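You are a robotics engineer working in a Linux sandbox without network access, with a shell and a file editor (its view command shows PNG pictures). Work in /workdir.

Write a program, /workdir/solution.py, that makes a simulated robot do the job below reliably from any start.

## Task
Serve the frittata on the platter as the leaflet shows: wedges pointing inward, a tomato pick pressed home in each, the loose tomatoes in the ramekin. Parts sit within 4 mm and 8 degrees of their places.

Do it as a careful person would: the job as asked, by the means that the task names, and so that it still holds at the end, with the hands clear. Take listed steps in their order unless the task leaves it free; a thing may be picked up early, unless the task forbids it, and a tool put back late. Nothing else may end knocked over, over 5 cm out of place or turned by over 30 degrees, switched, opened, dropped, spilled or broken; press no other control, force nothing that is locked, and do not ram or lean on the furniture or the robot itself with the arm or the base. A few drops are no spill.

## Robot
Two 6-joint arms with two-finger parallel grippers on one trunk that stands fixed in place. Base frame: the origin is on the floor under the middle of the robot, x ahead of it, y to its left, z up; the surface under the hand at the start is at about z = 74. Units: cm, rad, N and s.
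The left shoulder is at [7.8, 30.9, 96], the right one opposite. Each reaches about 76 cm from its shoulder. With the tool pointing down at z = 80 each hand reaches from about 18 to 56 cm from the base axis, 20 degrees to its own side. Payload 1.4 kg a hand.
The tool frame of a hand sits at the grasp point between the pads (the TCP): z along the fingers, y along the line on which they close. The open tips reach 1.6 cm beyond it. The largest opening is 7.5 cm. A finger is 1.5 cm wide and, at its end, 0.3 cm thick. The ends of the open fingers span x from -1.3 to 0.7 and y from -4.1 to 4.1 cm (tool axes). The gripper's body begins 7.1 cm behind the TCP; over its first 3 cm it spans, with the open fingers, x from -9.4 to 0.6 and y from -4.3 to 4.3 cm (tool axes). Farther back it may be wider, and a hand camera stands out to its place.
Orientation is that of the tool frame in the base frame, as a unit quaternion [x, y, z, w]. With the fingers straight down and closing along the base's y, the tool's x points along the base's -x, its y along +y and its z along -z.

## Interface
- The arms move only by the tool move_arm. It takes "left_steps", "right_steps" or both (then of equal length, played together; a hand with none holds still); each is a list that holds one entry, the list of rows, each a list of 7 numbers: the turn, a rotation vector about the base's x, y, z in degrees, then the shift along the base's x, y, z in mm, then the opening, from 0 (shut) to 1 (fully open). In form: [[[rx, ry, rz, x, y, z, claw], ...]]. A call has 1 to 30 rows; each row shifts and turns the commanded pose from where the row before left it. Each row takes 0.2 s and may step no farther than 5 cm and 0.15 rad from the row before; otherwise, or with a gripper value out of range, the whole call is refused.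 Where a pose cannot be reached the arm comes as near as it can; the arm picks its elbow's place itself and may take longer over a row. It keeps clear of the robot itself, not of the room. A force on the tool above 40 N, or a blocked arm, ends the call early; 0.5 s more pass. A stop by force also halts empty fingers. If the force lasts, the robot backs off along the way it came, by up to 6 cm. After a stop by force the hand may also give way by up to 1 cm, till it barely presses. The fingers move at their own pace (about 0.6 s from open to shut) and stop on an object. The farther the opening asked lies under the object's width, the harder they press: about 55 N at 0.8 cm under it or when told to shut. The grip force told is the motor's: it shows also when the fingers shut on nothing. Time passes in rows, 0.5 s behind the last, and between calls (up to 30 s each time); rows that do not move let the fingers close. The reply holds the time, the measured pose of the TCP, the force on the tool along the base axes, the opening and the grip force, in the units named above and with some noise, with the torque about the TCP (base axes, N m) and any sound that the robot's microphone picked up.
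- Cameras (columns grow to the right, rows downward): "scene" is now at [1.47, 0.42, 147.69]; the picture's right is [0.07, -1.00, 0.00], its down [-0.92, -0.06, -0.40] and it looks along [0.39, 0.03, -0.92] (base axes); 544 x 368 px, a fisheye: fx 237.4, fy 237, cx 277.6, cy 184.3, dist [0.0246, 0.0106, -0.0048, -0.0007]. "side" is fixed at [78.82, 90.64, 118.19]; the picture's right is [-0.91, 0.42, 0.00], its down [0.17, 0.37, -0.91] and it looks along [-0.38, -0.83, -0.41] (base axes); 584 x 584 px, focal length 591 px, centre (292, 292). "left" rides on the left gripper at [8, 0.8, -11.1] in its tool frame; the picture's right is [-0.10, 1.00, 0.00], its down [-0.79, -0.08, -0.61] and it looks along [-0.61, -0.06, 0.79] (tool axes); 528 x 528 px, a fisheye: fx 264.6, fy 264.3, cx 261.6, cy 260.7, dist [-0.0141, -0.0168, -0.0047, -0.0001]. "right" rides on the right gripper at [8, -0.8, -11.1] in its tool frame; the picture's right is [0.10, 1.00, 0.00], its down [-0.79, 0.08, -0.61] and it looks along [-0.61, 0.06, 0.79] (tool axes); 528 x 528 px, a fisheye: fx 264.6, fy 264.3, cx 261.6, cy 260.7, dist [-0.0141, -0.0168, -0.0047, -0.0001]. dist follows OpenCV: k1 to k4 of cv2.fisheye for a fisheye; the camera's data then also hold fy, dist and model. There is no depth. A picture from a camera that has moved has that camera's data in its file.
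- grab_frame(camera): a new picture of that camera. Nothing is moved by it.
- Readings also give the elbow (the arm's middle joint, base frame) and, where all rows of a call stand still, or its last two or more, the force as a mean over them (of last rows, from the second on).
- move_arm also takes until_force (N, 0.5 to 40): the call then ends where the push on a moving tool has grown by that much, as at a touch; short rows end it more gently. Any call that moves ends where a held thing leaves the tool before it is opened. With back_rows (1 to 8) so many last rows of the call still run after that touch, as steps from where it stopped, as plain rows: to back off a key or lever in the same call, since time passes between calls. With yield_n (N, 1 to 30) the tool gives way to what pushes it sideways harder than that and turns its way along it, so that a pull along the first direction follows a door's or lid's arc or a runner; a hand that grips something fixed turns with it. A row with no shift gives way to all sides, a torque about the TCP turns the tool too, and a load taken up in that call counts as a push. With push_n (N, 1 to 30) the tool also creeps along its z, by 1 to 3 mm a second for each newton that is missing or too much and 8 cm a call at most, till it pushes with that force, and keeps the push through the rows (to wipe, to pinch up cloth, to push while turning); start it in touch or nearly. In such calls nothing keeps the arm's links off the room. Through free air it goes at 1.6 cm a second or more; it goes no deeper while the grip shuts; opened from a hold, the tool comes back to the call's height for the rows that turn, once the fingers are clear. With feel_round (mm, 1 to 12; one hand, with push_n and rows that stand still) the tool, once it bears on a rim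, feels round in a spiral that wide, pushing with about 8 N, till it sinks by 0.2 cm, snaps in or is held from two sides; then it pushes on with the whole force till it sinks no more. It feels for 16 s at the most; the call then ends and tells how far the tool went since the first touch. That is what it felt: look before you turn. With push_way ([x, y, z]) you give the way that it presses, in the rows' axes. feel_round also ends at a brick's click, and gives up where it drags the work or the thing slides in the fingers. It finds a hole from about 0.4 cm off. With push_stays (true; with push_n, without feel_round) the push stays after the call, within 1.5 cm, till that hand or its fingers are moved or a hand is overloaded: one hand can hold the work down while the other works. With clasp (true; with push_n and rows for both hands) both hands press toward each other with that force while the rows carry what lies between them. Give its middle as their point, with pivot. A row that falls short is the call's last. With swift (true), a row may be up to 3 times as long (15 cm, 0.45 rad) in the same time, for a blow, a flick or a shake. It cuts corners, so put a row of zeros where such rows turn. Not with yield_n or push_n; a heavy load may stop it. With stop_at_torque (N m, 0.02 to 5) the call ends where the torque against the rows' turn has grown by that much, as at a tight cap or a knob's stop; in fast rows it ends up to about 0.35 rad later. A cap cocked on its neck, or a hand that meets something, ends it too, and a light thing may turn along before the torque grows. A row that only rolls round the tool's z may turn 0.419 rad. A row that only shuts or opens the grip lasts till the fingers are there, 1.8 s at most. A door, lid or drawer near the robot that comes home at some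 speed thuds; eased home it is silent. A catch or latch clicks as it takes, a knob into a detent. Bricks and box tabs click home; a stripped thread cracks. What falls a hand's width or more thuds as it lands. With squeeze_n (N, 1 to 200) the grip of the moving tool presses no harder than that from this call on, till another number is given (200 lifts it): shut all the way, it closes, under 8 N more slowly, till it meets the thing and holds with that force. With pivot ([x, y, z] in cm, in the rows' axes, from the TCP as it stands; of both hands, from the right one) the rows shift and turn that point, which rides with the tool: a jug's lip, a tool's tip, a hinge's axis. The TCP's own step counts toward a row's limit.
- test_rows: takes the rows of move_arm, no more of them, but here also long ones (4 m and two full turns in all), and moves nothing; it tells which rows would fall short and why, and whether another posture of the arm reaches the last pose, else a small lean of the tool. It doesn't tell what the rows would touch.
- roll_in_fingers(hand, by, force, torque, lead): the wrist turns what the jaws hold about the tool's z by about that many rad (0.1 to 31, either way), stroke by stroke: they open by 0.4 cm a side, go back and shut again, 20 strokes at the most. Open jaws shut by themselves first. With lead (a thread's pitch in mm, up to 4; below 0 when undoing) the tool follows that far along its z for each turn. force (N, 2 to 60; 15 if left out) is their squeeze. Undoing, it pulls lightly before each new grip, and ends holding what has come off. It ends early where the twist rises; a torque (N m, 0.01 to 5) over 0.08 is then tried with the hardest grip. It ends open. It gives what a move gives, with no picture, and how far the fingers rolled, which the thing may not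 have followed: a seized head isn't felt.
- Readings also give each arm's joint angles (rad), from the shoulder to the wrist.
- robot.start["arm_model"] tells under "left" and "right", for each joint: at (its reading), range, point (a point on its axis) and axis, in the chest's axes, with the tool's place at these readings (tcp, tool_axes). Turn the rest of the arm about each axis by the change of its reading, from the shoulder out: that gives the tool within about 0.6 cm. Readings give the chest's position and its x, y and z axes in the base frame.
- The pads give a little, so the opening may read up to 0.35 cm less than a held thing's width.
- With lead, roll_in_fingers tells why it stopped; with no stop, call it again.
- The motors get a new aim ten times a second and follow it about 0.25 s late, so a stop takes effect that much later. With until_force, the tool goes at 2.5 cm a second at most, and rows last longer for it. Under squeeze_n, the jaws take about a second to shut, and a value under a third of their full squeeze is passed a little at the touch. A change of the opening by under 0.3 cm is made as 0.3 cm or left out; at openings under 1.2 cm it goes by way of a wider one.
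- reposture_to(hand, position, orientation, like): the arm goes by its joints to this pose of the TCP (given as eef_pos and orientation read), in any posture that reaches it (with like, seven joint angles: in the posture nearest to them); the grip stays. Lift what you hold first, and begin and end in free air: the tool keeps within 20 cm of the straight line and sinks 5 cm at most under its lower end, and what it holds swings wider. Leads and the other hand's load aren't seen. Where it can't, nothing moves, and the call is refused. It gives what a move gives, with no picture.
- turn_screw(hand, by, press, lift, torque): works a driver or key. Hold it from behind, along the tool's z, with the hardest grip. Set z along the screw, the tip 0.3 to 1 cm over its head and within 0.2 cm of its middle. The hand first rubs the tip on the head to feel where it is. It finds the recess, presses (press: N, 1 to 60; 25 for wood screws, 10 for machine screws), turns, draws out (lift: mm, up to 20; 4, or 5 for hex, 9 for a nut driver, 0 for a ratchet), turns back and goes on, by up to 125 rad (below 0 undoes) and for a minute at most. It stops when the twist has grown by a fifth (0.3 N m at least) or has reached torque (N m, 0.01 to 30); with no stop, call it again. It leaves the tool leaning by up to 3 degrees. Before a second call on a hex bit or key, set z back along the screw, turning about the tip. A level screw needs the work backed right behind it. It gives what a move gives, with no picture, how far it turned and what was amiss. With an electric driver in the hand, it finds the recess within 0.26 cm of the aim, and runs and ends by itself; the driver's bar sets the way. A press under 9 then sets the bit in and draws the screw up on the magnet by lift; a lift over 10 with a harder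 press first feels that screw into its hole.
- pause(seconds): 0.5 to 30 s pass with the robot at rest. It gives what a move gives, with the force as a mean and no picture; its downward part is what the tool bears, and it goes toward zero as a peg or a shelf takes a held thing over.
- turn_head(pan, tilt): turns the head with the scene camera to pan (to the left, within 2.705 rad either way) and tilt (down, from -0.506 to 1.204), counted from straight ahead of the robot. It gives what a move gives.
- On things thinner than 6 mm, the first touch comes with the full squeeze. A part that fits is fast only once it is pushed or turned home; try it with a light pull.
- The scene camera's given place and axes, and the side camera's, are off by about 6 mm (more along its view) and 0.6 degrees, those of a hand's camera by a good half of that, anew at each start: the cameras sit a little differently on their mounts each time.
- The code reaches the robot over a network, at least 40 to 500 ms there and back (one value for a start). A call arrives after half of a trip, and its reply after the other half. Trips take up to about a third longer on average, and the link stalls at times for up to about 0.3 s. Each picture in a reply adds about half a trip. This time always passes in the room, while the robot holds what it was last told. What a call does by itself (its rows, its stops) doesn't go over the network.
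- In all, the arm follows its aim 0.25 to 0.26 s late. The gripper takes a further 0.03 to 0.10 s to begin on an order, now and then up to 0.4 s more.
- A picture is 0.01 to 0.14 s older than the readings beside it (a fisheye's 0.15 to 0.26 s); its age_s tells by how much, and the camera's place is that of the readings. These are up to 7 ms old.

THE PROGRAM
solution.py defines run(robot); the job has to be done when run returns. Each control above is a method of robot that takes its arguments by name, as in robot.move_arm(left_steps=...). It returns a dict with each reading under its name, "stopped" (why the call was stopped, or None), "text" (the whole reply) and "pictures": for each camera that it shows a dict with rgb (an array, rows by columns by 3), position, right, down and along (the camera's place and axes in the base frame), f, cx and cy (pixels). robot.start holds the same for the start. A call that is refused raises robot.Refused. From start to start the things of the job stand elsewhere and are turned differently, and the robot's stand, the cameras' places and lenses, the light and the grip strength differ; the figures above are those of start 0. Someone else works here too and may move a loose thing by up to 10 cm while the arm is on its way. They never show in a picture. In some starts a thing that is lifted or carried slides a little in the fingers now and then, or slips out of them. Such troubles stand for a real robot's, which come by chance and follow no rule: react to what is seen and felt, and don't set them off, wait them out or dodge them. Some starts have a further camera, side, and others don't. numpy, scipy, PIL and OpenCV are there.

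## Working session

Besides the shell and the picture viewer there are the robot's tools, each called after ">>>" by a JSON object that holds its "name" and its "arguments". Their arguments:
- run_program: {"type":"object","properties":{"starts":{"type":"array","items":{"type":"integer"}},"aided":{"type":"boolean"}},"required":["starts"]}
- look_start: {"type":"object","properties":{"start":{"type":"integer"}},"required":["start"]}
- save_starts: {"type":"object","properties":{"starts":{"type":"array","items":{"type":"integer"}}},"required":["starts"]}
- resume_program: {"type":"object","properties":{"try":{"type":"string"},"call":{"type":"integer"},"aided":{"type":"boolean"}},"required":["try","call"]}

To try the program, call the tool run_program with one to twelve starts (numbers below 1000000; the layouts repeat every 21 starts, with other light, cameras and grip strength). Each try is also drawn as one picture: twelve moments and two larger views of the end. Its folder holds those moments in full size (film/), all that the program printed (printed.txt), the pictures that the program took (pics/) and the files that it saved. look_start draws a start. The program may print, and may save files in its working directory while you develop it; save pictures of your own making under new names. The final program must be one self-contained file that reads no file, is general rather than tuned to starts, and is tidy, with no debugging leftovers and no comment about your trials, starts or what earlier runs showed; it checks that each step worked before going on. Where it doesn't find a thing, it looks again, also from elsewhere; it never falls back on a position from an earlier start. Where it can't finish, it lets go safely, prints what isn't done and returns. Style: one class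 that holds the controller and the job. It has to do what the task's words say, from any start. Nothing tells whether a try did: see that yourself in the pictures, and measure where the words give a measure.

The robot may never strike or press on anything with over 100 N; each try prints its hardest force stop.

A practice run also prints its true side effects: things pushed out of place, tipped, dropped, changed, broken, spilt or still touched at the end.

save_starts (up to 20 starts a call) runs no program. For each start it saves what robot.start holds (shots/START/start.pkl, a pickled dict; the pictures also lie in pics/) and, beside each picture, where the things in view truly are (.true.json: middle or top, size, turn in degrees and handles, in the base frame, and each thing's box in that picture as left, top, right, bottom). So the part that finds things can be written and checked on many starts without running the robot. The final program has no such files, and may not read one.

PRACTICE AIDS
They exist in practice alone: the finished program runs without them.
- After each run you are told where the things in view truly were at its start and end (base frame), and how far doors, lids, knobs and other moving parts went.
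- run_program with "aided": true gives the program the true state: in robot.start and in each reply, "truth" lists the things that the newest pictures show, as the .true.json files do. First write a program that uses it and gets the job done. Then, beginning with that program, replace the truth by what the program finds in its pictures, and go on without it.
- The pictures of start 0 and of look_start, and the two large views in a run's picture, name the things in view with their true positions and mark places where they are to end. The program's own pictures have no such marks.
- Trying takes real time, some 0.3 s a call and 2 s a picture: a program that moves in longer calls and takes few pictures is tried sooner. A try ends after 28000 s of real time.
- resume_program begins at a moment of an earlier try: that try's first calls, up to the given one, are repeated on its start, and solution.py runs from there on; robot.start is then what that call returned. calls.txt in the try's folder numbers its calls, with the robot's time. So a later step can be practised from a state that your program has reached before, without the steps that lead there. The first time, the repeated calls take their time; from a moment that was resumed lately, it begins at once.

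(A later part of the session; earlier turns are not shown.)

```bash
cd /workdir && cat src/e_motion.py src/f_look.py
```

```text
# ---------------------------------------------------------------- the controller and the job

HOME = {"left": pose(DOWNWARD, [28, 37, 97]), "right": pose(DOWNWARD, [28, -33, 97])}
# Postures of the survey: the TCP's place, then yaw, bank and tilt in degrees.
SURVEY = {
    "right": [(33, -33, 100, 15, -10, 35), (40, -9, 90, 15, 40, 45), (44, 2, 89, -25, -5, 40), (33, -22, 88, -40, 0, 0),
              (57, -27, 89, 0, -10, 30), (59, -31, 89, 5, -5, 20), (55, -11, 88, 75, 10, 40), (33, 1, 89, 70, -10, 15),
              (48, -33, 91, 70, -10, -25), (48, -22, 87, 110, 0, -20), (33, -34, 88, 50, -10, -15)],
    "left": [(37, 46, 92, 10, 5, 10), (42, 8, 88, 0, -15, 45), (42, 9, 89, 65, 0, -20), (38, 18, 87, 40, 0, -25),
             (57, 20, 90, -20, -35, 30), (54, 40, 98, 0, -5, 25), (49, 42, 93, -25, -20, 30), (30, 46, 92, 0, -30, 35),
             (41, 22, 89, -75, 40, 45), (54, 40, 90, -80, 15, -25), (48, -1, 95, -90, 20, 10)],
}
ORDER = ("ramekin", "tomato", "wedge", "pick")
PATIENCE = 14
SQUEEZES = {"ramekin": 20, "tomato": 3, "wedge": 3, "pick": 3}


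def survey_poses(arm):
    return [pose(tool_rotation(*deg(row[3:])), row[:3]) for row in SURVEY[arm.name]]


class FrittataServer:
    """Drives both arms and does the job. A step that goes wrong raises RuntimeError and is tried anew."""

    def __init__(self, robot):
        self.robot, self.reply = robot, robot.start
        self.left, self.right = self.arms = [read_arm(robot.start, hand) for hand in HANDS]
        for arm in self.arms:
            arm.command = read_angles(arm, self.read_pose(arm))
            arm.seat = inverse(self.read_pose(arm)) @ camera_pose(robot.start["pictures"][arm.name])
            arm.rival = arm_spheres(self.other(arm), joint_angles(self.other(arm), HOME[self.other(arm).name]))
            arm.midlines = [0.0]
            arm.way, arm.claw, arm.load, arm.held, arm.grip = np.zeros(6), 1.0, None, None, 0.0
            arm.lag, arm.lag_doubt = np.r_[LAG_MEAN.ravel(), np.zeros(6)], np.diag(np.r_[LAG_SPREAD ** 2, np.diag(OFFSET_DOUBT)])
        self.take(robot.start)
        self.scene = Record(things=[], field=distance_field(unknown_heights()), lane=None)
        self.platter, self.lost = None, []
        self.troubled, self.failures = False, Counter()

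    # ------------------------------------------------------------ readings and commands

    def read_pose(self, arm):
        return pose(Rotation.from_quat(self.reply[arm.name + "_orientation"]).as_matrix(), self.reply[arm.name + "_eef_pos"])

    def take(self, reply):
        self.reply = reply
        for arm in self.arms:
            arm.reading, arm.gap = read_angles(arm, self.read_pose(arm)), reply[arm.name + "_finger_gap"]

    def other(self, arm):
        return self.right if arm is self.left else self.left

    def send(self, arms, commands, **options):
        """Plays a list of commanded joint angles for each arm; tells whether all of it ran."""
        paths = [np.clip([arm.command, *path], np.maximum(arm.low, [-9, -9, 0.05, -9, -9, -9]) + 0.005,
                         arm.high - 0.005) for arm, path in zip(arms, commands)]
        coarse, times = [tool_pose(arm, path) for arm, path in zip(arms, paths)], [0]
        for i in range(len(paths[0]) - 1):
            twists = np.array([twist_to(poses[i], poses[i + 1]) for poses in coarse])
            count = int(max(norm(twists[:, :3]).max() / 0.125, norm(twists[:, 3:]).max() / 4)) + 1
            times += list(i + np.arange(1, count + 1) / count)
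        paths = [np.stack([np.interp(times, np.arange(len(path)), joint) for joint in path.T], -1) for path in paths]
        for first in range(0, len(times) - 1, 30):
            rows = {}
            for arm, path in zip(arms, paths):
                poses = tool_pose(arm, np.vstack([arm.command, path[first + 1:first + 31]]))
                rows[arm.name + "_steps"] = [[np.r_[np.degrees(step[:3]), 10 * step[3:], arm.claw].tolist()
                                              for step in map(twist_to, poses, poses[1:])]]
            self.take(self.robot.move_arm(**rows, **options))
            short = re.search(r"out of reach.*?row (\d+)", self.reply["text"])
            for arm, path in zip(arms, paths):
                arm.command = path[first:first + 31][int(short[1]) if short else -1]
                arm.lag_doubt[24:, 24:] += OFFSET_DOUBT * bool(short)
            if self.reply["stopped"]:
                self.take_stop()
            if self.reply["stopped"] or short:
                return False
        return True

    def take_stop(self):
        """After a stop the robot counts its rows from where the hands are."""
        for arm in self.arms:
            arm.command, arm.lag[24:] = arm.reading, 0
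            arm.lag_doubt[24:], arm.lag_doubt[:, 24:] = 0, 0
            arm.lag_doubt[24:, 24:] = OFFSET_DOUBT
            if arm.load and "(%s hand): the held thing left" % arm.name in self.reply["stopped"]:
                self.lose_load(arm)

    def follow(self, arms, paths, touching=False, **options):
        """Leads the arms through true joint angles, with commands that allow for their flaws and their friction.

        At the end the joints are eased, or else the next jolt would make them slip on.
        """
        commands, ways = [], []
        for arm, path in zip(arms, paths):
            at, way, steps = true_angles(arm), np.zeros(6), []
            for goal in path:
                moving = (np.abs(goal - at) > 0.002) | (way * (goal - at) > 0)
                way, at = np.where(moving, np.sign(goal - at), way), np.where(moving, goal, at)
                reading, flank = at, np.where(way, way, arm.way)
                for _ in range(2):
                    reading = reading + at - true_angles(arm, reading, flank)
                steps.append(command_for(arm, reading, np.where(way, way, REST_DRIVE * flank)))
            commands.append(steps + steps[-1:] * 3 + [command_for(arm, reading, REST_DRIVE * flank)])
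            ways.append(way)
        arrived = self.send(arms, commands, **options)
        for arm, way, steps in zip(arms, ways, commands):
            arm.way = np.where(way, way, arm.way)
            if arrived and not touching and way.any():
                self.learn_lag(arm, steps[-2], way)
        if not arrived:
            raise RuntimeError(self.reply["stopped"] or "a pose was out of reach")

    @staticmethod
    def learn_lag(arm, command, way):
        """A Kalman step on how far the joints that moved trail their command."""
        terms = lag_terms(arm, arm.reading, way)[way != 0]
        surprise = (command - arm.reading)[way != 0] * 1e3 - terms @ arm.lag
        arm.lag_doubt[24:, 24:] += np.diag([0.02] * 3 + [0.3] * 3)
        spread = terms @ arm.lag_doubt @ terms.T + 6 * np.eye(len(terms))
        if surprise @ np.linalg.solve(spread, surprise) > 60:
            arm.lag_doubt[24:, 24:] += np.diag([20] * 3 + [50] * 3) ** 2
            spread = terms @ arm.lag_doubt @ terms.T + 6 * np.eye(len(terms))
        gain = arm.lag_doubt @ terms.T @ np.linalg.inv(spread)
        arm.lag += gain @ surprise
        arm.lag_doubt -= gain @ terms @ arm.lag_doubt

    def fingers(self, arms, gap, squeeze=20):
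        for arm in arms:
            arm.claw = min(gap / FULL_GAP, 1.0)
        for _ in range(1 if gap else 2):
            self.send(arms, [[arm.command] for arm in arms], squeeze_n=squeeze)

    def relax(self, arms):
        """Takes the push out of arms that were sent farther than they got."""
        self.send(arms, [[command_for(arm, arm.reading, REST_DRIVE * arm.way)] * 2 for arm in arms])

    # ------------------------------------------------------------ moves

    def swing(self, arm, *stations):
        """Goes through postures by the joints. What a picture told of the hand's own place holds only nearby."""
        if np.abs(stations[-1] - arm.reading).max() > 0.4:
            arm.slack = np.zeros(6)
        path, pace = [true_angles(arm)], 0.06 if arm.load else 0.09
        for station in stations:
            start = path[-1]
            path += [start + t * (station - start) for t in eased(int(4 + np.abs(station - start).max() / pace))]
        self.follow([arm], [path[1:]])

    def line(self, arm, goal, pace=1.2, **options):
        """Leads the tool straight to a pose."""
        start = true_pose(arm)
        twist = twist_to(start, goal)
        count = int(max(6, 2 + norm(twist[3:]) / pace, 2 + norm(twist[:3]) / 0.06))
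        self.follow([arm], [joint_angles(arm, np.array([nudged(start, t * twist) for t in eased(count)]))], **options)

    def settle(self, arm, goal, tolerance=0.12, point=PAD, tries=4, **options):
        """Brings a point of the tool to where it is in this pose, with less heed to its height."""
        for _ in range(tries):
            q = true_angles(arm)
            lack = norm((apply(goal, point) - apply(tool_pose(arm, q), point)) * [1, 1, 0.5])
            step = trim(arm, q, goal, point)
            if lack < tolerance or not step.any():
                return
            if lack > 0.6:
                self.line(arm, goal, **options)
            else:
                self.follow([arm], [q + np.outer(eased(6), step)], **options)

    def descend(self, arm, goal, height=1.6):
        self.settle(arm, backed(goal, height), 0.2, tries=2)
        self.settle(arm, goal)

    def rise(self, arm):
        self.line(arm, raised(arm, true_pose(arm), HOVER), touching=True)

    def hover(self, arm, goal):
        self.travel(arm, joint_angles(arm, raised(arm, goal, HOVER)))

    def travel(self, arm, goal, meeting=False):
        """Goes to a posture by the first of several ways that keeps clear of everything; the other arm makes way."""
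        start, other, load = true_angles(arm), self.other(arm), load_points(arm)
        gap = arm.gap if arm.load else arm.claw * FULL_GAP
        needed = min(1.5, clearance(self.scene, arm, np.array([start, goal]), gap, load).min() - 0.15)
        room = min(-0.15, joint_room(arm, start) - 0.02)
        for stations in detours(arm, start, goal):
            path = np.vstack([np.linspace(a, b, int(3 + np.abs(b - a).max() / 0.03)) for a, b in zip([start] + stations, stations)])
            if clearance(self.scene, arm, path, gap, load).min() >= needed and joint_room(arm, path).min() > room:
                between = apart(arm_spheres(arm, path), arm_spheres(other, true_angles(other)))
                if not meeting and (between.min() < min(7, between[0] - 0.5) or between[-1] < 10):
                    self.park(other)
                return self.swing(arm, *stations)
        raise RuntimeError("no free way for the %s arm" % arm.name)

    def park(self, arm):
        if norm(pos(true_pose(arm)) - pos(HOME[arm.name])) > 3:
            self.travel(arm, joint_angles(arm, HOME[arm.name]), meeting=True)

    # ------------------------------------------------------------ looking

    def all(self, *kinds, home=None):
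        return [thing for thing in self.scene.things if thing.kind in kinds and home in (None, thing.home)]

    def look(self, arm):
        view = make_view(self.robot.grab_frame(camera=arm.name)["pictures"][arm.name], arm, self.other(arm))
        arm.reading = view.reading
        return view

    def survey(self):
        """Looks over the whole table, finds the things, maps all else and calibrates the arms."""
        views, things = [], self.scene.things
        for arm in self.arms:
            if things:
                self.park(arm)
            self.swing(arm, joint_angles(arm, HOME[arm.name]))
        for shift in (0, 3, -3)[:1 if things else 3]:
            for arm in self.arms:
                for tool in survey_poses(arm):
                    self.swing(arm, joint_angles(arm, shifted(tool, [-abs(shift), shift, abs(shift)])))
                    views.append(self.look(arm))
                self.swing(arm, joint_angles(arm, HOME[arm.name]))
                arm.table = table_colour([view for view in views if view.arm is arm])
            things[:] = still_there(views, things)
            make_out(views, things, self.arms)
            if not any(missing(things, kind) for kind in COUNTS):
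                break
        for arm in self.arms:
            arm.flaw_mean, arm.flaw_hold = arm.flaws, 1e6 * np.diag(FLAW_SPREAD ** -2)
        if not self.all("platter"):
            raise RuntimeError("the platter was not found")
        self.platter, self.lost = self.all("platter")[0], []
        align_ribs(views, self.platter, but(things, self.platter))
        self.scene.field = distance_field(map_heights(views, things))
        return views

    def lose(self, thing):
        self.scene.things = but(self.scene.things, thing)
        self.lost.append(thing)

    def lose_load(self, arm):
        arm.load.pose = true_pose(arm) @ arm.held
        self.lost.append(arm.load)
        arm.load = None

    def seek(self, thing):
        """Looks for a lost thing around its last place, and then over the whole table."""
        point, views = np.r_[thing.pose[:2, 3], TABLE + 1], []
        arm = min(self.arms, key=lambda arm: norm(point - arm.base))
        for count in range(5 if thing.kind != "platter" else 0):
            self.travel(arm, viewpoint(self.scene, arm, point, views, distances=(8, 12) if count < 3 else (14, 18)))
            views.append(self.look(arm))
            if count in (2, 4):
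                self.scene.things += find_things(views, self.scene.things)
                if not missing(self.scene.things, thing.kind):
                    return
        self.survey()

    def move_platter(self, frame):
        for thing in [thing for thing in self.scene.things if rides(self.platter, thing)]:
            thing.pose = frame @ inverse(self.platter.pose) @ thing.pose
        self.platter.pose = frame

    def observe(self, arm, focus=(), loose=(), reach=30, felt=False):
        """Takes a picture where the hand is, and fits what it holds, the things in focus and the hand's own place to it."""
        view = self.look(arm)
        if arm.load:
            arm.load.pose = view.tool @ arm.held
        self.refit([view], focus, loose, [arm.load] if arm.load else [], reach, felt)
        arm.slack = view.slack
        if arm.load:
            self.refit_load(arm, view)
        return view

    def refit_load(self, arm, view):
        """Fits what the hand holds anew, since it may have slid in the fingers."""
        load = arm.load
        load.pose = view.tool @ arm.held
        tie(load, 0.08, 0.08, 0.15, 0.15)
        if load.kind in ("tomato", "pick"):
            # The size of so small a thing tells too little of its distance.
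            sight = unit(pos(load.pose) - pos(view.eye))
            load.hold[3:, 3:] += np.outer(sight, sight) / 0.04 ** 2
        adjust([view], [load], (6, 3, 1.5), self.scene.things, reach=16)
        share = load.shown / len(outline(load.parts[0], UP * 99)[0])
        if share > 0.4 and load.match > 0.6:
            arm.held = inverse(view.tool) @ load.pose
            arm.midlines += [off_midline(load, arm.held)] * (share > 0.52 and load.kind != "ramekin")
        arm.held = centred(arm, load, arm.held)
        load.pose = view.tool @ arm.held

    def refit(self, views, focus=(), loose=(), others=(), reach=30, felt=False):
        """Fits the things in focus anew, of which the loose ones may be a little off; those around them are landmarks.

        A thing in focus that is not found counts as lost, unless the fingers have just felt it.
        """
        things, leeway = self.scene.things, 0.03 * len(views) ** 2
        near = [thing for thing in things if among(thing, focus) or any(
            norm(pos(thing.pose) - pos(view.tool)) < 14 + 1.5 * thing.parts[0].size for view in views)]
        before = [thing.pose for thing in near]
        for thing in loose:
            adjust(views, [hold_still(thing, True, leeway)], (5, 2.5), [*others, *but(things, thing)], reach)
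        adjust(views, [hold_still(thing, among(thing, loose), leeway) for thing in near], (4, 2, 1.2), [*others, *but(things, *near)],
               arms=[arm for arm in self.arms if any(view.arm is arm for view in views)])
        kept = focus if len(views) > 1 else loose
        if among(self.platter, kept):
            align_ribs(views, self.platter, [*others, *but(things, self.platter)])
        after, gone = [thing.pose for thing in near], [thing for thing in focus if vanished(thing, things) and not felt]
        for thing, frame in zip(near, before):
            thing.pose = frame
        for thing in gone:
            if reach < 30 or not among(thing, loose):
                return self.refit(views, focus, [*but(loose, thing), thing], others)
            self.lose(thing)
            raise RuntimeError("the %s is not where it was" % thing.kind)
        for thing, frame in sorted(zip(near, after), key=lambda pair: pair[0] is not self.platter):
            if among(thing, kept) and among(thing, focus) and clearly_seen(thing):
                if thing is self.platter:
                    self.move_platter(frame)
                thing.pose = frame

    def inspect(self, arm, thing, count=2):
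        """Looks down on a thing on the platter from several sides, and fits it and what is served there anew."""
        views = []
        for _ in range(count):
            self.travel(arm, viewpoint(self.scene, arm, pos(thing.pose), views))
            views.append(self.look(arm))
        self.refit(views, [self.platter, thing, *self.all("ramekin", "wedge", home=True)], [thing])

    def sight_pick(self, arm):
        """Fits the pick in a hand to the pictures of both hands, at whatever angle it is."""
        views, rivals = [self.look(arm), self.look(self.other(arm))], []
        for angle in tip_angle(arm.held), *deg([25, 45, 65, 90, 115]):
            for view in views:
                view.slack = np.zeros(6)
                view.tool, view.eye = mounted(view, view.arm.flaws)
            pick = make_thing("pick", views[0].tool @ pose(about(1, angle - tip_angle(arm.held)) @ rot(arm.held), pos(arm.held)))
            adjust(views, [tie(pick, 0.3, 0.3, 0.3, 0.3)], (5, 3, 1.5, 1.2), reach=10, arms=self.arms)
            rivals.append(Record(score=pick.shown * pick.match, held=inverse(views[0].tool) @ pick.pose, slack=views[1].slack))
        best = max(rivals, key=lambda rival: rival.score)
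        if best.score < 20:
            raise RuntimeError("the pick is not seen in the hand")
        arm.held, self.other(arm).slack = best.held, best.slack
```

```bash
cd /workdir && cat src/g_handle.py src/h_job.py
```

```text
    # ------------------------------------------------------------ handling things

    def take_up(self, grasp):
        """Looks at the thing from above its grasp, goes down, grips it and lifts it."""
        arm, thing, planned = grasp.arm, grasp.thing, grasp.thing.pose
        arm.claw, thing.tries = grasp.gap / FULL_GAP, thing.tries + 1
        self.hover(arm, grasp.tool)
        self.observe(arm, [thing], [thing])
        tool = shifted(grasp.tool, pos(thing.pose) - pos(planned))
        if norm(twist_to(planned, thing.pose) * [5, 5, 5, 1, 1, 1]) > 1.2:
            raise RuntimeError("the %s has shifted" % thing.kind)
        self.descend(arm, tool)
        self.fingers([arm], 0, SQUEEZES[thing.kind])
        if not grasp.gap - 3.3 < arm.gap < grasp.gap - 0.25 or (grasp.gap > 2.4 and arm.gap < 0.15):
            raise RuntimeError("the grip on the %s failed" % thing.kind)
        self.observe(arm, [thing], [thing], 12, felt=True)
        arm.load, arm.held, arm.grip, thing.home = thing, centred(arm, thing, inverse(true_pose(arm)) @ thing.pose), arm.gap, False
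        self.scene.things = but(self.scene.things, thing)
        self.rise(arm)

    def choose_release(self, arm, places):
        arm.load.pose = true_pose(arm) @ arm.held
        release = plan_release(self.scene, arm, places())
        if release is None:
            raise RuntimeError("the %s cannot be set down as it is held" % arm.load.kind)
        return release

    def set_down(self, arm, places, focus=()):
        """Sets what the hand holds on the best of the places, which a function lists, and looks where it came to lie."""
        thing = arm.load
        for _ in range(3):
            release = self.choose_release(arm, places)
            if norm(twist_to(true_pose(arm), raised(arm, release.frame @ inverse(arm.held), HOVER)) * [6, 6, 6, 1, 1, 1]) < 2:
                break
            self.hover(arm, release.frame @ inverse(arm.held))
            self.observe(arm, focus)
        local = inverse(self.platter.pose) @ release.frame

        def goal(height):
            return raised(arm, self.platter.pose @ local @ inverse(arm.held), height)

        self.line(arm, goal(1.5))
        if focus:
            self.observe(arm, focus)
        self.settle(arm, goal(0.6), 0.15, pos(arm.held), 2)
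        self.line(arm, goal(-0.1), touching=True)
        self.settle(arm, goal(-0.1), 0.15, pos(arm.held), 3, touching=True)
        self.let_go(arm, release.gap)
        thing.pose = shifted(thing.pose, -fall(thing) * UP)
        if among(self.platter, focus):
            self.inspect(arm, thing)
        else:
            self.observe(arm, [*focus, thing], [thing], 12)

    def let_go(self, arm, gap):
        arm.load.pose = true_pose(arm) @ arm.held
        self.scene.things.append(arm.load)
        arm.load = None
        self.fingers([arm], gap)
        self.rise(arm)

    def lay_aside(self, arm, user):
        arm.load.laid_aside, arm.load.tries = True, arm.load.tries - 1
        self.set_down(arm, lambda: spare_places(self.scene, arm, user, arm.load, 30))

    def shove(self, arm, wedge, push):
        arm.claw = 0.0
        self.hover(arm, push.start)
        self.observe(arm, [wedge], [wedge])
        self.descend(arm, push.start)
        self.line(arm, push.end, 0.4, touching=True)
        self.line(arm, shifted(true_pose(arm), 0.8 * unit(pos(push.start) - pos(push.end)) + 0.5 * UP), touching=True)
        self.rise(arm)
        wedge.pose = push.after
        self.lose(wedge)

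    def slide_platter(self, goal):
        """Pinches the rim and draws the platter to a place."""
        way, planned = (goal - pos(self.platter.pose)) * [1, 1, 0], pos(self.platter.pose)
        pinches = [pinch for pinch in (plan_slide(self.scene, arm, self.platter, way) for arm in self.arms) if pinch]
        if not pinches:
            raise RuntimeError("the platter's rim cannot be reached")
        pinch = min(pinches, key=lambda pinch: pinch.cost)
        arm, pinch.arm.claw = pinch.arm, RIM_GAP / FULL_GAP
        self.hover(arm, pinch.tool)
        self.observe(arm, [self.platter], [self.platter])
        if norm(pos(self.platter.pose) - planned) > 1:
            raise RuntimeError("the platter has shifted")
        self.descend(arm, shifted(pinch.tool, pos(self.platter.pose) - planned))
        self.fingers([arm], 0, 30)
        start, frame, gone = true_pose(arm), self.platter.pose, 0.0
        try:
            for _ in range(int(norm(way) / 2.5) + 4):
                # Steps are added to the command, so that the soft joints keep the load that they have taken up.
                step = joint_angles(arm, shifted(start, min(gone + 2.5, norm(way)) * unit(way))) - true_angles(arm)
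                if not 0.15 < arm.gap < 1.4 or not self.send([arm], [arm.command + np.outer(steady(10), step)]):
                    raise RuntimeError("the hand is not on the rim")
                gone = (apply(true_pose(arm), FINGERTIP) - apply(start, FINGERTIP)) @ unit(way)
                self.move_platter(shifted(frame, gone * unit(way)))
                if gone > norm(way) - 0.4:
                    break
        finally:
            self.relax([arm])
            self.fingers([arm], RIM_GAP)
            self.rise(arm)
            self.observe(arm, [self.platter], [self.platter])

    def pivot(self, arm):
        """While one hand holds a pick lightly by its tomato, a fingertip of the other swings its stick downward."""
        helper = self.other(arm)
        tool, rotation = plan_pivot(self.scene, arm, helper)
        self.park(helper)
        self.travel(arm, joint_angles(arm, tool))

        def pegs(angles, backs):
            return joint_angles(helper, peg_poses(true_pose(arm), arm.held, rotation, angles, backs))

        helper.claw, aim = 0.0, TIP_ANGLE
        self.travel(helper, pegs(tip_angle(arm.held) + deg(30), 7)[0], meeting=True)
        self.sight_pick(arm)
        for _ in range(3):
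            side = np.sign(tip_angle(arm.held) - TIP_ANGLE)
            first, last = tip_angle(arm.held) + side * deg(32), aim + side * deg(12)
            self.swing(helper, pegs(first, 2.5)[0])
            self.follow([helper], [np.vstack([pegs(first, [1.6, 0.8, 0.2]), pegs(first + eased(16) * (last - first), 0)])], touching=True)
            self.follow([helper], [pegs(last + side * deg(14), [0, 0, 1, 2.5, 4.5, 6, 7])], touching=True)
            self.fingers([arm], 0, 22)
            self.sight_pick(arm)
            if abs(tip_angle(arm.held) - TIP_ANGLE) < deg(9):
                return self.park(helper)
            aim -= np.clip(tip_angle(arm.held) - TIP_ANGLE, -0.25, 0.25)
            self.fingers([arm], 0, SQUEEZES["pick"])
        raise RuntimeError("the pick does not turn in the fingers")

    def press(self, arm, force):
        """Adds a downward push at the tip of the held pick; the joints give way as far as it loads them."""
        give = jacobian(arm, arm.reading, apply(arm.held, PICK_TIP))[:3].T @ (-force * UP) / STIFFNESS
        return self.send([arm], [[arm.command + give * step for step in (0.25, 0.5, 0.75, 1, 1, 1)]])

    def enter_hole(self, arm, wedge):
        """Lowers the tip of the held pick into the hole. Where it stalls on the wedge, it is tried a little nearer and farther."""
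        def goal(height):
            upright = turn_between(rot(true_pose(arm)) @ arm.held[:3, 2], UP) @ rot(true_pose(arm))
            return placed(upright, pos(arm.held), apply(wedge.pose, PICK_SEAT) + height * UP + offset * polar(heading(upright[:, 2])))

        for offset in (0, 0.35, -0.35, 0, 0.65, -0.65):
            self.line(arm, goal(2.8), touching=True)
            self.observe(arm, [wedge], [wedge])
            self.settle(arm, goal(2.5), 0.1, apply(arm.held, PICK_TIP))
            self.line(arm, goal(0.7), 0.4, touching=True)
            if apply(true_pose(arm), pos(arm.held))[2] < apply(wedge.pose, PICK_SEAT)[2] + 1.3:
                return self.line(arm, goal(-0.1), touching=True)
        raise RuntimeError("the pick missed the hole")

    def pierce(self, arm, wedge):
        """Leads the held pick into the hole of a wedge and presses it home."""
        release = self.choose_release(arm, lambda: pick_places(wedge, arm.held))
        self.hover(arm, shifted(release.frame @ inverse(arm.held), 1.5 * UP))
        self.observe(arm, [wedge], [wedge])
        self.enter_hole(arm, wedge)
        for _ in range(7):
            self.press(arm, 5)
            if "snap" in self.reply["text"] or self.reply["stopped"]:
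                break
        snapped = "snap" in self.reply["text"]
        self.relax([arm])
        if not snapped:
            raise RuntimeError("the pick did not go home")
        wedge.pose = shifted(wedge.pose, (apply(true_pose(arm), pos(arm.held)) - apply(wedge.pose, PICK_SEAT)) * [1, 1, 0])
        arm.load, wedge.parts, wedge.home = None, PIERCED_WEDGE, False
        self.true_up(arm, wedge)
        self.fingers([arm], release.gap)
        self.rise(arm)
        self.inspect(arm, wedge)

    def true_up(self, arm, wedge):
        """Drags a wedge to the middle of its slot by its pick, which the hand holds."""
        for _ in range(3):
            self.observe(arm, [wedge], [wedge], 12, felt=True)
            slot, held = nearest_slot(self.platter, wedge), inverse(true_pose(arm)) @ wedge.pose
            lack = twist_to(wedge.pose, slot) * [0, 0, 1, 1, 1, 0]
            if norm(lack * [0, 0, 2, 1, 1, 0]) < 0.16:
                return
            self.settle(arm, nudged(wedge.pose, lack) @ inverse(held), 0.08, pos(held), 2, touching=True)
            wedge.pose = nudged(wedge.pose, twist_to(wedge.pose, true_pose(arm) @ held) * [0, 0, 1, 1, 1, 0])

    # ------------------------------------------------------------ the job

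    def best_grasp(self, arm, things, places, limit):
        """A good grasp on one of the things, the nearest first; `places` tells for each where it is to go."""
        options = []
        for thing in things:
            grasp = plan_grasp(self.scene, arm, thing, places(thing))
            if grasp and grasp.cost < limit:
                grasp.cost += 1.5 * thing.tries
                options.append(grasp)
                if grasp.cost < 1.5:
                    break
        return min(options, key=lambda grasp: grasp.cost, default=None)

    def fetch(self, arm, kind, places):
        """Takes up a thing of this kind; where none can be taken as it lies, makes one handier and returns nothing."""
        things = sorted(self.all(kind, home=False), key=lambda thing: norm(pos(thing.pose) - pos(self.platter.pose)))
        things = self.strays(kind)[:1] or things
        grasp = self.best_grasp(arm, [thing for thing in things if not on_its_side(thing)], lambda thing: places, 7)
        if grasp is None:
            return self.make_handy(arm, things)
        self.take_up(grasp)
        return grasp.thing

    def make_handy(self, user, things):
        """Moves one of the things to a free place near the arm that is to use it, or else gives one a push."""
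        for thing in things:
            if on_its_side(thing) and thing.laid_aside:
                return self.topple(user, thing)
        options = []
        for arm in (user, self.other(user)):
            if all(grasp.cost > 3 for grasp in options):
                options += filter(None, [self.best_grasp(arm, things, lambda thing: spare_places(self.scene, arm, user, thing), 20)])
        if options:
            grasp = min(options, key=lambda grasp: grasp.cost)
            self.take_up(grasp)
            return self.lay_aside(grasp.arm, user)
        for thing in things:
            if on_its_side(thing):
                return self.topple(user, thing)
            push = plan_shove(self.scene, user, thing) if thing.kind == "wedge" else None
            if push:
                return self.shove(user, thing, push)
        raise RuntimeError("no %s can be reached" % things[0].kind)

    def topple(self, arm, wedge):
        """Finds the face of a wedge that has the hole, and pushes the wedge over so that this face is up."""
        faces, views = [wedge.pose, wedge.pose @ pose(about(0, np.pi), np.zeros(3))], []
        for face in faces:
            self.travel(arm, viewpoint(self.scene, arm, apply(face, HOLE), (), unit(face[:3, 2] + 0.6 * UP), (4, 7)))
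            views.append(self.look(arm))
        self.refit(views, [wedge], [wedge])
        faces = [make_thing("wedge", wedge.pose @ pose(about(0, angle), np.zeros(3))) for angle in FLIPS]
        wedge.pose = max(faces, key=lambda face: hole_depth(views, face, but(self.scene.things, wedge))).pose
        push = plan_shove(self.scene, arm, wedge)
        if push is None:
            raise RuntimeError("a wedge cannot be pushed off its side")
        self.shove(arm, wedge, push)

    def clear(self, things):
        """Lays one of these things aside; tells whether there was any."""
        for thing in things:
            if thing.tries < 4:
                thing.tries += 1
                self.make_handy(self.left if thing.kind == "wedge" else self.right, [thing])
                return True
        return False

    def bring_platter(self, goal):
        """Takes one step toward having the platter at a place."""
        lane = np.linspace(pos(self.platter.pose), goal, 12)
        if not self.clear(thing for thing in self.all(*ORDER) if in_the_way(thing, lane, 1.2) and not rides(self.platter, thing)):
            self.slide_platter(goal)

    def strays(self, *kinds):
        """The things of these kinds that lie on or against the platter, but not in their place."""
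        return [thing for thing in self.all(*kinds, home=False) if in_the_way(thing, pos(self.platter.pose), 0.3)]

    def serve(self, kind):
        if not -6 < self.platter.pose[0, 3] - self.scene.lane[-1, 0] < 2.5:
            self.bring_platter(self.scene.lane[-1])
        elif not self.clear(self.strays(*ORDER[ORDER.index(kind) + 1:])):
            getattr(self, "serve_" + kind)()

    def serve_ramekin(self):
        if self.fetch(self.right, "ramekin", ramekin_places(self.platter)):
            self.set_down(self.right, lambda: ramekin_places(self.platter), [self.platter])

    def serve_tomato(self):
        ramekin = self.all("ramekin", home=True)[0]
        if self.fetch(self.right, "tomato", None):
            self.set_down(self.right, lambda: tomato_places(self.right, self.platter, ramekin, self.all("tomato")), [ramekin])

    def serve_wedge(self):
        """Fills the slot in which a wedge lies amiss, or else the farthest empty one."""
        spots, strays = pos(slots(self.platter)), self.strays("wedge")[:1]
        costs = norm(spots - pos(strays[0].pose)) if strays else -norm(spots - self.left.base)
        for wedge in but(self.all("wedge"), *strays):
            costs[distance_to(wedge, spots) < 2.2] = np.inf

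        def places():
            return Record(frames=slots(self.platter)[[costs.argmin()]], costs=np.zeros(1))

        if np.isinf(costs.min()):
            self.make_handy(self.left, strays)
        elif self.fetch(self.left, "wedge", places()):
            self.set_down(self.left, places, [self.platter])

    def bare_wedges(self):
        return [wedge for wedge in self.all("wedge", home=True) if not pierced(wedge)]

    def serve_pick(self):
        arm = self.right
        wedge = max(self.bare_wedges(), key=lambda wedge: norm(pos(wedge.pose) - arm.base))
        if self.fetch(arm, "pick", None):
            self.pivot(arm)
            self.pierce(arm, wedge)

    def next_step(self):
        """The name of the first thing that is still to be done and has not failed too often, and the method for it."""
        for kind in ORDER:
            for thing in self.all(kind, home=False):
                thing.home = in_place(self.scene.things, self.platter, thing, 0.2 + 0.04 * thing.tries)
        ready = {"ramekin": True, "tomato": self.all("ramekin", home=True), "wedge": True, "pick": self.bare_wedges()}
        for kind in ORDER:
            if self.all(kind, home=False) and ready[kind] and self.failures[kind] < PATIENCE:
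                return kind, lambda: self.serve(kind)
        return None, None

    def recover(self):
        """Frees the hands after a step went wrong, and looks for whatever got lost."""
        for arm in self.arms:
            if arm.load and arm.gap < 0.4 * arm.grip:
                self.lose_load(arm)
            if not arm.load and arm.claw == 0 and arm.gap > 0.1:
                self.fingers([arm], arm.gap + 1.4)
            if clearance(self.scene, arm, true_angles(arm)[None], arm.gap, load_points(arm))[0] < 1.5:
                self.rise(arm)
        for arm in self.arms:
            if arm.load:
                self.lay_aside(arm, arm)
        while self.lost:
            thing = self.lost.pop()
            if missing(self.scene.things, thing.kind):
                self.seek(thing)

    def step(self):
        """Does the next step; tells whether there was one."""
        name = "recovery"
        try:
            if self.failures[name] < PATIENCE and (self.troubled or self.lost):
                self.recover()
            self.troubled = False
            name, action = self.next_step()
            if name:
                action()
        except RuntimeError as trouble:
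            print("trying again:", trouble)
            self.failures[name] += 1
            self.troubled = True
        return name is not None

    def begin(self):
        self.survey()
        self.scene.lane = np.linspace(pos(self.platter.pose), workplace(self.scene, self.arms, self.platter), 12)
```

```bash
cd /workdir && cat dev/wrap_dev.py; ls dev; cat sub.py; cat dev/g4.py
```

```text
import pickle, copy, os, json, time, glob, traceback, sys
np.set_printoptions(precision=2, suppress=True, linewidth=220)
DBG = None
def dbg(*a):
    print(*a, file=DBG, flush=True)
class Counting:
    def __init__(s, robot, n): s.r, s.n, s.start, s.Refused, s.truth, s.clock = robot, n, robot.start, robot.Refused, [], 0
    def __getattr__(s, name):
        f = getattr(s.r, name)
        def call(**k):
            r = f(**k); s.n += 1; s.clock = r.get("clock", s.clock)
            if r.get("truth"): s.truth = r["truth"]
            for ln in r["text"].split("\n"):
                if name != "grab_frame" and not ln.startswith(('clock', 'left_', 'right_', 'chest', 'head pan', 'left joints allow', 'right joints allow', 'stops so far')): dbg('   TEXT', s.n, ln[:200])
            return r
        return call
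def yawd(T): return round(float(np.degrees(heading(T[:3, 0]))), 1)
class Dev(FrittataServer):
    def say(s, *a): dbg('[%d %.0fs]' % (s.robot.n, s.robot.clock), *a)
    def truth_of(s, t):
        m = [u for u in s.robot.truth if u['name'].split()[-1] == t.kind]
        if not m: return ''
        u = min(m, key=lambda u: norm(np.array(u['centre']) - pos(t.pose)))
        return 'true %s %s/%s' % (u['centre'], u['yaw'], u['tilt'])
    def overlay(s, view, tag):
        k = 1.5; im = cv2.resize((255 * (view.rgb[..., ::-1] / 255.) ** .75).astype(np.uint8), None, fx=k, fy=k, interpolation=cv2.INTER_CUBIC)
        for t in s.scene.things + [a.load for a in s.arms if a.load]:
            for part in t.parts:
                P, _ = outline(part, apply(inverse(t.pose), pos(view.eye)))
                for p in project(view, apply(t.pose, P))[::2]: cv2.circle(im, tuple(np.int32((p.clip(-999, 2000) * k - .5) * 16)), 12, (255, 255, 0), -1, cv2.LINE_AA, 4)
        os.makedirs('ov', exist_ok=True); cv2.imwrite('ov/%04d_%s.jpg' % (s.robot.n, tag), im)
    def observe(s, arm, focus=(), loose=(), *a, **k):
        before = [t.pose for t in focus]; held = arm.held; s.seen = None
        state = copy.deepcopy(dict(arms=s.arms, things=s.scene.things, focus=focus, loose=loose, platter=s.platter))
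        try: return super().observe(arm, focus, loose, *a, **k)
        finally:
            v = s.seen; s.overlay(v, arm.name[0])
            os.makedirs('obs', exist_ok=True); pickle.dump((state, arm.name, s.pic, s.robot.truth), open('obs/%04d.pkl' % s.robot.n, 'wb'))
            s.say('  obs', arm.name[0], 'slack', v.slack * 1e3, *['| %s %s %s d%s m%.2f/%d %s' % (t.kind, pos(t.pose), yawd(t.pose), twist_to(b, t.pose) * [57, 57, 57, 1, 1, 1], t.match, t.due, s.truth_of(t)) for t, b in zip(focus, before)],
                  *(['| HELD %s at %s d%s m%.2f/%d b%.0f %s' % (pos(arm.held), pos(true_pose(arm) @ arm.held), twist_to(held, arm.held) * [57, 57, 57, 1, 1, 1], arm.load.match, arm.load.due, np.degrees(tip_angle(arm.held)), s.truth_of(arm.load))] if arm.load else []))
    def inspect(s, arm, thing, *a):
        b = thing.pose; s.views = []
        try: super().inspect(arm, thing, *a)
        finally:
            for i, v in enumerate(s.views): s.overlay(v, 'i%d' % i)
            L = inverse(s.platter.pose) @ thing.pose; k = (np.floor(heading(pos(L)) / SECTOR) + .5) * SECTOR
            s.say('  INSPECT', thing.kind, 'd', twist_to(b, thing.pose) * [57, 57, 57, 1, 1, 1], 'm%.2f/%d' % (thing.match, thing.due), 'local', pos(L) @ about(2, k) - [9.08, 0, 2.1] if thing.kind == 'wedge' else pos(L), '%.0f' % np.degrees(wrap(heading(L[:3, 0]) - k)), 'platter', pos(s.platter.pose), yawd(s.platter.pose), 'elev', [round(np.degrees(np.arcsin(unit(pos(v.eye) - pos(thing.pose))[2]))) for v in s.views]); s.views = []
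    def sight_pick(s, arm):
        b = arm.held; s.views = []; s.pics = []; state = copy.deepcopy(dict(arms=s.arms, things=s.scene.things))
        try: super().sight_pick(arm)
        finally:
            arm.load.pose = s.views[0].tool @ arm.held; v = s.views[1]; v.slack = v.arm.slack; v.tool, v.eye = mounted(v, v.arm.flaws)
            for i, v in enumerate(s.views): s.overlay(v, 's%d' % i)
            os.makedirs('two', exist_ok=True); pickle.dump((state, s.pics, s.robot.truth), open('two/%04d.pkl' % s.robot.n, 'wb'))
            s.say('  SIGHT', pos(arm.held), 'b%.0f->%.0f' % tuple(np.degrees([tip_angle(b), tip_angle(arm.held)])), 'y%.2f' % arm.held[1, 2], 'at', pos(arm.load.pose), 'tilt %.0f' % np.degrees(np.arccos(arm.load.pose[2, 2])), s.truth_of(arm.load), 'hs', v.slack * 1e3)
    def line(s, arm, goal, *a, **k):
        super().line(arm, goal, *a, **k)
        if arm.load and arm.load.kind == 'pick': s.say('  line lack', pos(goal @ arm.held) - pos(true_pose(arm) @ arm.held), s.reply[arm.name + '_ft_force'])
    def look(s, arm):
        s.pic = s.robot.grab_frame(camera=arm.name)["pictures"][arm.name]; s.pics = getattr(s, 'pics', [])[-4:] + [s.pic]; s.seen = make_view(s.pic, arm, s.other(arm)); arm.reading = s.seen.reading; s.views = getattr(s, 'views', [])[-4:] + [s.seen]; return s.seen
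    def follow(s, arms, paths, touching=False, **k):
        pre = [dict(hand=a.name, n=s.robot.n, q0=a.reading, c0=a.command, w0=a.way, t0=true_angles(a), goal=np.array(p)[-1], rows=len(p), touching=touching) for a, p in zip(arms, paths)]
        try: super().follow(arms, paths, touching, **k)
        finally:
            with open('follow.pkl', 'ab') as f:
                for a, d in zip(arms, pre): pickle.dump(dict(d, q1=a.reading, c1=a.command, w1=a.way, t1=true_angles(a), F=s.reply[a.name + '_ft_force'], loads=joint_loads(a, a.reading)), f)
    def send(s, arms, commands, **k):
        r = super().send(arms, commands, **k)
        if getattr(s, 'verbose', 0):
            a = arms[0]; J = jacobian(a, a.reading, FINGERTIP); dq = a.command - a.reading
            s.say('   send', a.name[0], apply(true_pose(a), FINGERTIP), 'dq', dq * 1e3, 'F', np.linalg.lstsq(J[:3].T, dq * STIFFNESS, rcond=None)[0], s.reply[a.name + '_ft_force'], a.gap)
        return r
    def settle(s, arm, goal, *a, **k):
        n = s.robot.n; super().settle(arm, goal, *a, **k); p = a[1] if len(a) > 1 else PAD; s.say('  settle', arm.name[0], s.robot.n - n, apply(goal, p) - apply(true_pose(arm), p))
    def fingers(s, arms, gap, squeeze=20):
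        super().fingers(arms, gap, squeeze); s.say('  fingers %.1f' % gap, [(a.gap, s.reply[a.name + '_gripper_force']) for a in arms])
    def press(s, arm, force):
        r = super().press(arm, force); s.say('  press', s.reply[arm.name + '_ft_force'], apply(true_pose(arm), pos(arm.held))); return r
    def take_up(s, g):
        R = rot(g.tool) @ DOWNWARD; bank = np.arcsin(R[2, 1]); yaw = heading(R[:, 1]) - np.pi / 2; m = (about(2, yaw) @ about(0, bank)).T @ R
        s.say('TAKE', g.arm.name, g.thing.kind, pos(g.thing.pose), 'gap %.1f cost %.1f' % (g.gap, g.cost), 'ybt', np.degrees([wrap(yaw), bank, np.arctan2(m[2, 0], m[0, 0])]).round(), 'at', apply(inverse(g.thing.pose) @ g.tool, PAD)); super().take_up(g)
    def choose_release(s, arm, places):
        r = super().choose_release(arm, places); s.say('  release', pos(r.frame), yawd(r.frame), 'gap %.1f cost %.1f' % (r.gap, r.cost)); return r
    def tr(s, tag=''):
        s.robot.grab_frame(camera='scene'); T = s.robot.truth; p = [u for u in T if 'platter' in u['name']][0]; a = np.radians(p['yaw'] + 90); out = []
        for u in T:
            d = np.array(u['centre']) - p['centre']
            if 'wedge' in u['name'] and norm(d[:2]) < 13:
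                k = int(np.floor((heading(d) - a) / SECTOR)) % 6; mid = (k + .5) * SECTOR + a; out.append((k, *((d @ about(2, mid))[:2] - [9.08, 0]).round(1).tolist(), round(np.degrees(wrap(np.radians(u['yaw']) - mid)))))
        s.say('TR', tag, p['centre'], p['yaw'], sorted(out))
    def save(s):
        for a in s.arms: a.seen = None
        d = {k: v for k, v in vars(s).items() if k not in ('robot', 'seen', 'pic', 'reply', 'views', 'pics')}; d['scene'] = Record(things=s.scene.things, field=None, lane=s.scene.lane); d['reply'] = {k: v for k, v in s.reply.items() if k != 'pictures'}
        if getattr(s, 'field_id', None) != id(s.scene.field):
            s.field_id = id(s.scene.field); s.field_file = d['field_file'] = os.path.abspath('field%d.npy' % s.robot.n); np.save(s.field_file, s.scene.field.astype(np.float16))
        os.makedirs('ck', exist_ok=True); pickle.dump((s.robot.n, d), open('ck/%04d.pkl' % s.robot.n, 'wb'))
for name in ('pivot', 'pierce', 'true_up', 'slide_platter', 'shove', 'topple', 'seek', 'survey', 'recover', 'lay_aside', 'set_down', 'park'):
    def make(name):
        def f(s, *a, **k):
            s.say(name.upper()); return getattr(FrittataServer, name)(s, *a, **k)
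        return f
    setattr(Dev, name, make(name))
def run(robot):
    global DBG
    DBG = open('dbg.txt', 'w'); cfg = json.load(open('/workdir/dev/cfg.json')); t0 = time.time()
    if robot.start['clock'] > 0.5:
        n, d = pickle.load(open(cfg['resume'], 'rb')); s = Dev.__new__(Dev); vars(s).update(d); s.robot = Counting(robot, n)
        s.scene.field = np.load(s.field_file).astype(np.float32); s.field_id = id(s.scene.field)
        for t in s.scene.things: t.parts = PIERCED_WEDGE if pierced(t) else SHAPES[t.kind]
        for a in s.arms: a.rival = arm_spheres(s.other(a), joint_angles(s.other(a), HOME[s.other(a).name]))
        if n == 48: s.scene.lane = np.linspace(pos(s.platter.pose), workplace(s.scene, s.arms, s.platter), 12)
    else:
        s = Dev(Counting(robot, 0)); s.begin(); s.say('found', {k: len(s.all(k)) for k in COUNTS}, pos(s.platter.pose), yawd(s.platter.pose), s.scene.lane[-1])
    import builtins; old = builtins.print
    def both(*a, **k):
        if 'file' not in k: s.say('PRINT', *a)
        old(*a, **k)
    globals()['print'] = both
    try:
        if cfg.get('script'): exec(open(cfg["script"]).read(), dict(globals(), s=s))
        else:
            for i in range(cfg.get('steps', 200)):
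                s.save(); s.say('STEP', i, {k: len(s.all(k, home=True)) for k in ORDER}, sum(map(pierced, s.scene.things)), 'real %.0f' % (time.time() - t0))
                if not s.step(): break
                if sum(s.failures.values()) > cfg.get('fails', 99): break
        s.save()
    except Exception:
        dbg(traceback.format_exc()); old(traceback.format_exc()[-700:])
    old('calls', s.robot.n, [len(s.all(k, home=True)) for k in ORDER[:3]], sum(map(pierced, s.scene.things)), 'real %.0f' % (time.time() - t0))
M0.pkl
__pycache__
a1.py
b1.py
b2.py
base0.py
c1.pkl
c1.py
c2.py
c3.py
c4.py
c5.pkl
c5.py
c6.py
c7.py
cal_005_start0.pkl
cal_005_start2.pkl
cfg.json
f1.py
f2.py
f3.py
fl0.pkl
fl1.pkl
fl10.pkl
fl2.pkl
fl3.pkl
fl4.pkl
fl5.pkl
fl6.pkl
fl7.pkl
fl8.pkl
fl9.pkl
fls.py
fo.py
fo2.py
g1.py
g2.py
g3.py
g4.py
geo.py
h0.npy
h1.npy
h1.py
h10.npy
h11.npy
h12.npy
h13.npy
h14.npy
h15.npy
h16.npy
h17.npy
h18.npy
h19.npy
h2.npy
h3.npy
h4.npy
h5.npy
h6.npy
h7.npy
h8.npy
h9.npy
kin.py
leaf1.npy
leaf2.npy
lib.py
lib_old.py
m1.pkl
m1.py
m2.py
o1.py
o2.py
o3.py
o4.py
o5.py
o6.py
occ28.npy
occ9.npy
off.py
p1.py
p10.py
p11.py
p12.py
p2.py
p3.py
p4.py
p5.py
p6.py
p7.py
p8.py
p9.py
r1.py
r2.py
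r3.py
s1.py
s10.py
s2.py
s3.py
s4.py
s5.py
s6.py
s7.py
s8.py
s9.py
sv.py
t1.py
t2.py
t3.py
t4.py
t5.py
t6.py
t7.py
t8.py
t9.py
truecam.py
vis0.py
vis1.py
w0.pkl
w1.pkl
w10.pkl
w11.pkl
w12.pkl
w13.pkl
w14.pkl
w15.pkl
w16.pkl
w17.pkl
w18.pkl
w19.pkl
w2.pkl
w3.pkl
w4.pkl
w5.pkl
w6.pkl
w7.pkl
w8.pkl
w9.pkl
wrap_dev.py
wrap_survey.py
wt.py
def sub(p,*pairs):
    p='/workdir/'+p; s=open(p).read()
    for a,b in zip(pairs[::2],pairs[1::2]):
        assert a in s,(p,a); s=s.replace(a,b)
    open(p,'w').write(s)
from off import *
from g1 import ybt
def world(n):
    arms,views,things,T=pickle.load(open(f'/workdir/dev/w{n}.pkl','rb')); H=np.load(f'/workdir/dev/h{n}.npy')[-len(MAP):]; H[:10]=H[10]
    for t in things: t.home=False; t.parts=SHAPES[t.kind]
    for a in arms: a.slack=np.zeros(6); a.load=None
    for a,b in zip(arms,arms[::-1]): a.rival=arm_spheres(b,joint_angles(b,HOME[b.name]))
    pl=things[0]; pl.pose=pose(np.eye(3),pos(pl.pose))
    sc=Record(field=distance_field(H),things=things,lane=None); sc.lane=np.linspace(pos(pl.pose),workplace(sc,arms,pl),12); return arms,sc
if __name__=='__main__':
  for n in map(int,sys.argv[1:]):
    arms,scene=world(n); L,R=arms; pl=scene.things[0]; t0=time.time(); out=[]
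    for t in scene.things:
        if t.kind in FIXTURES: continue
        arm=L if t.kind=='wedge' else R
        places={'wedge':Record(frames=slots(pl)[2:3],costs=[0]),'ramekin':ramekin_places(pl)}.get(t.kind)
        p=None if on_its_side(t) else plan_grasp(scene,arm,t,places); s='%s%.1f'%(t.kind[0],p.cost) if p else t.kind[0]+'-'
        if not p or p.cost>5:
            p=plan_grasp(scene,arm,t,spare_places(scene,arm,arm,t)); s+='/S%.1f'%p.cost if p else '/S-'
            if not p and t.kind=='wedge':
                p=plan_shove(scene,arm,t); s+='/P%.1f'%p.cost if p else '/P-'
            if not p or p.cost>8: s+='(%.0f,%.0f)'%tuple(pos(t.pose)[:2])
        out.append(s)
    print(n,' '.join(out),flush=True)
```

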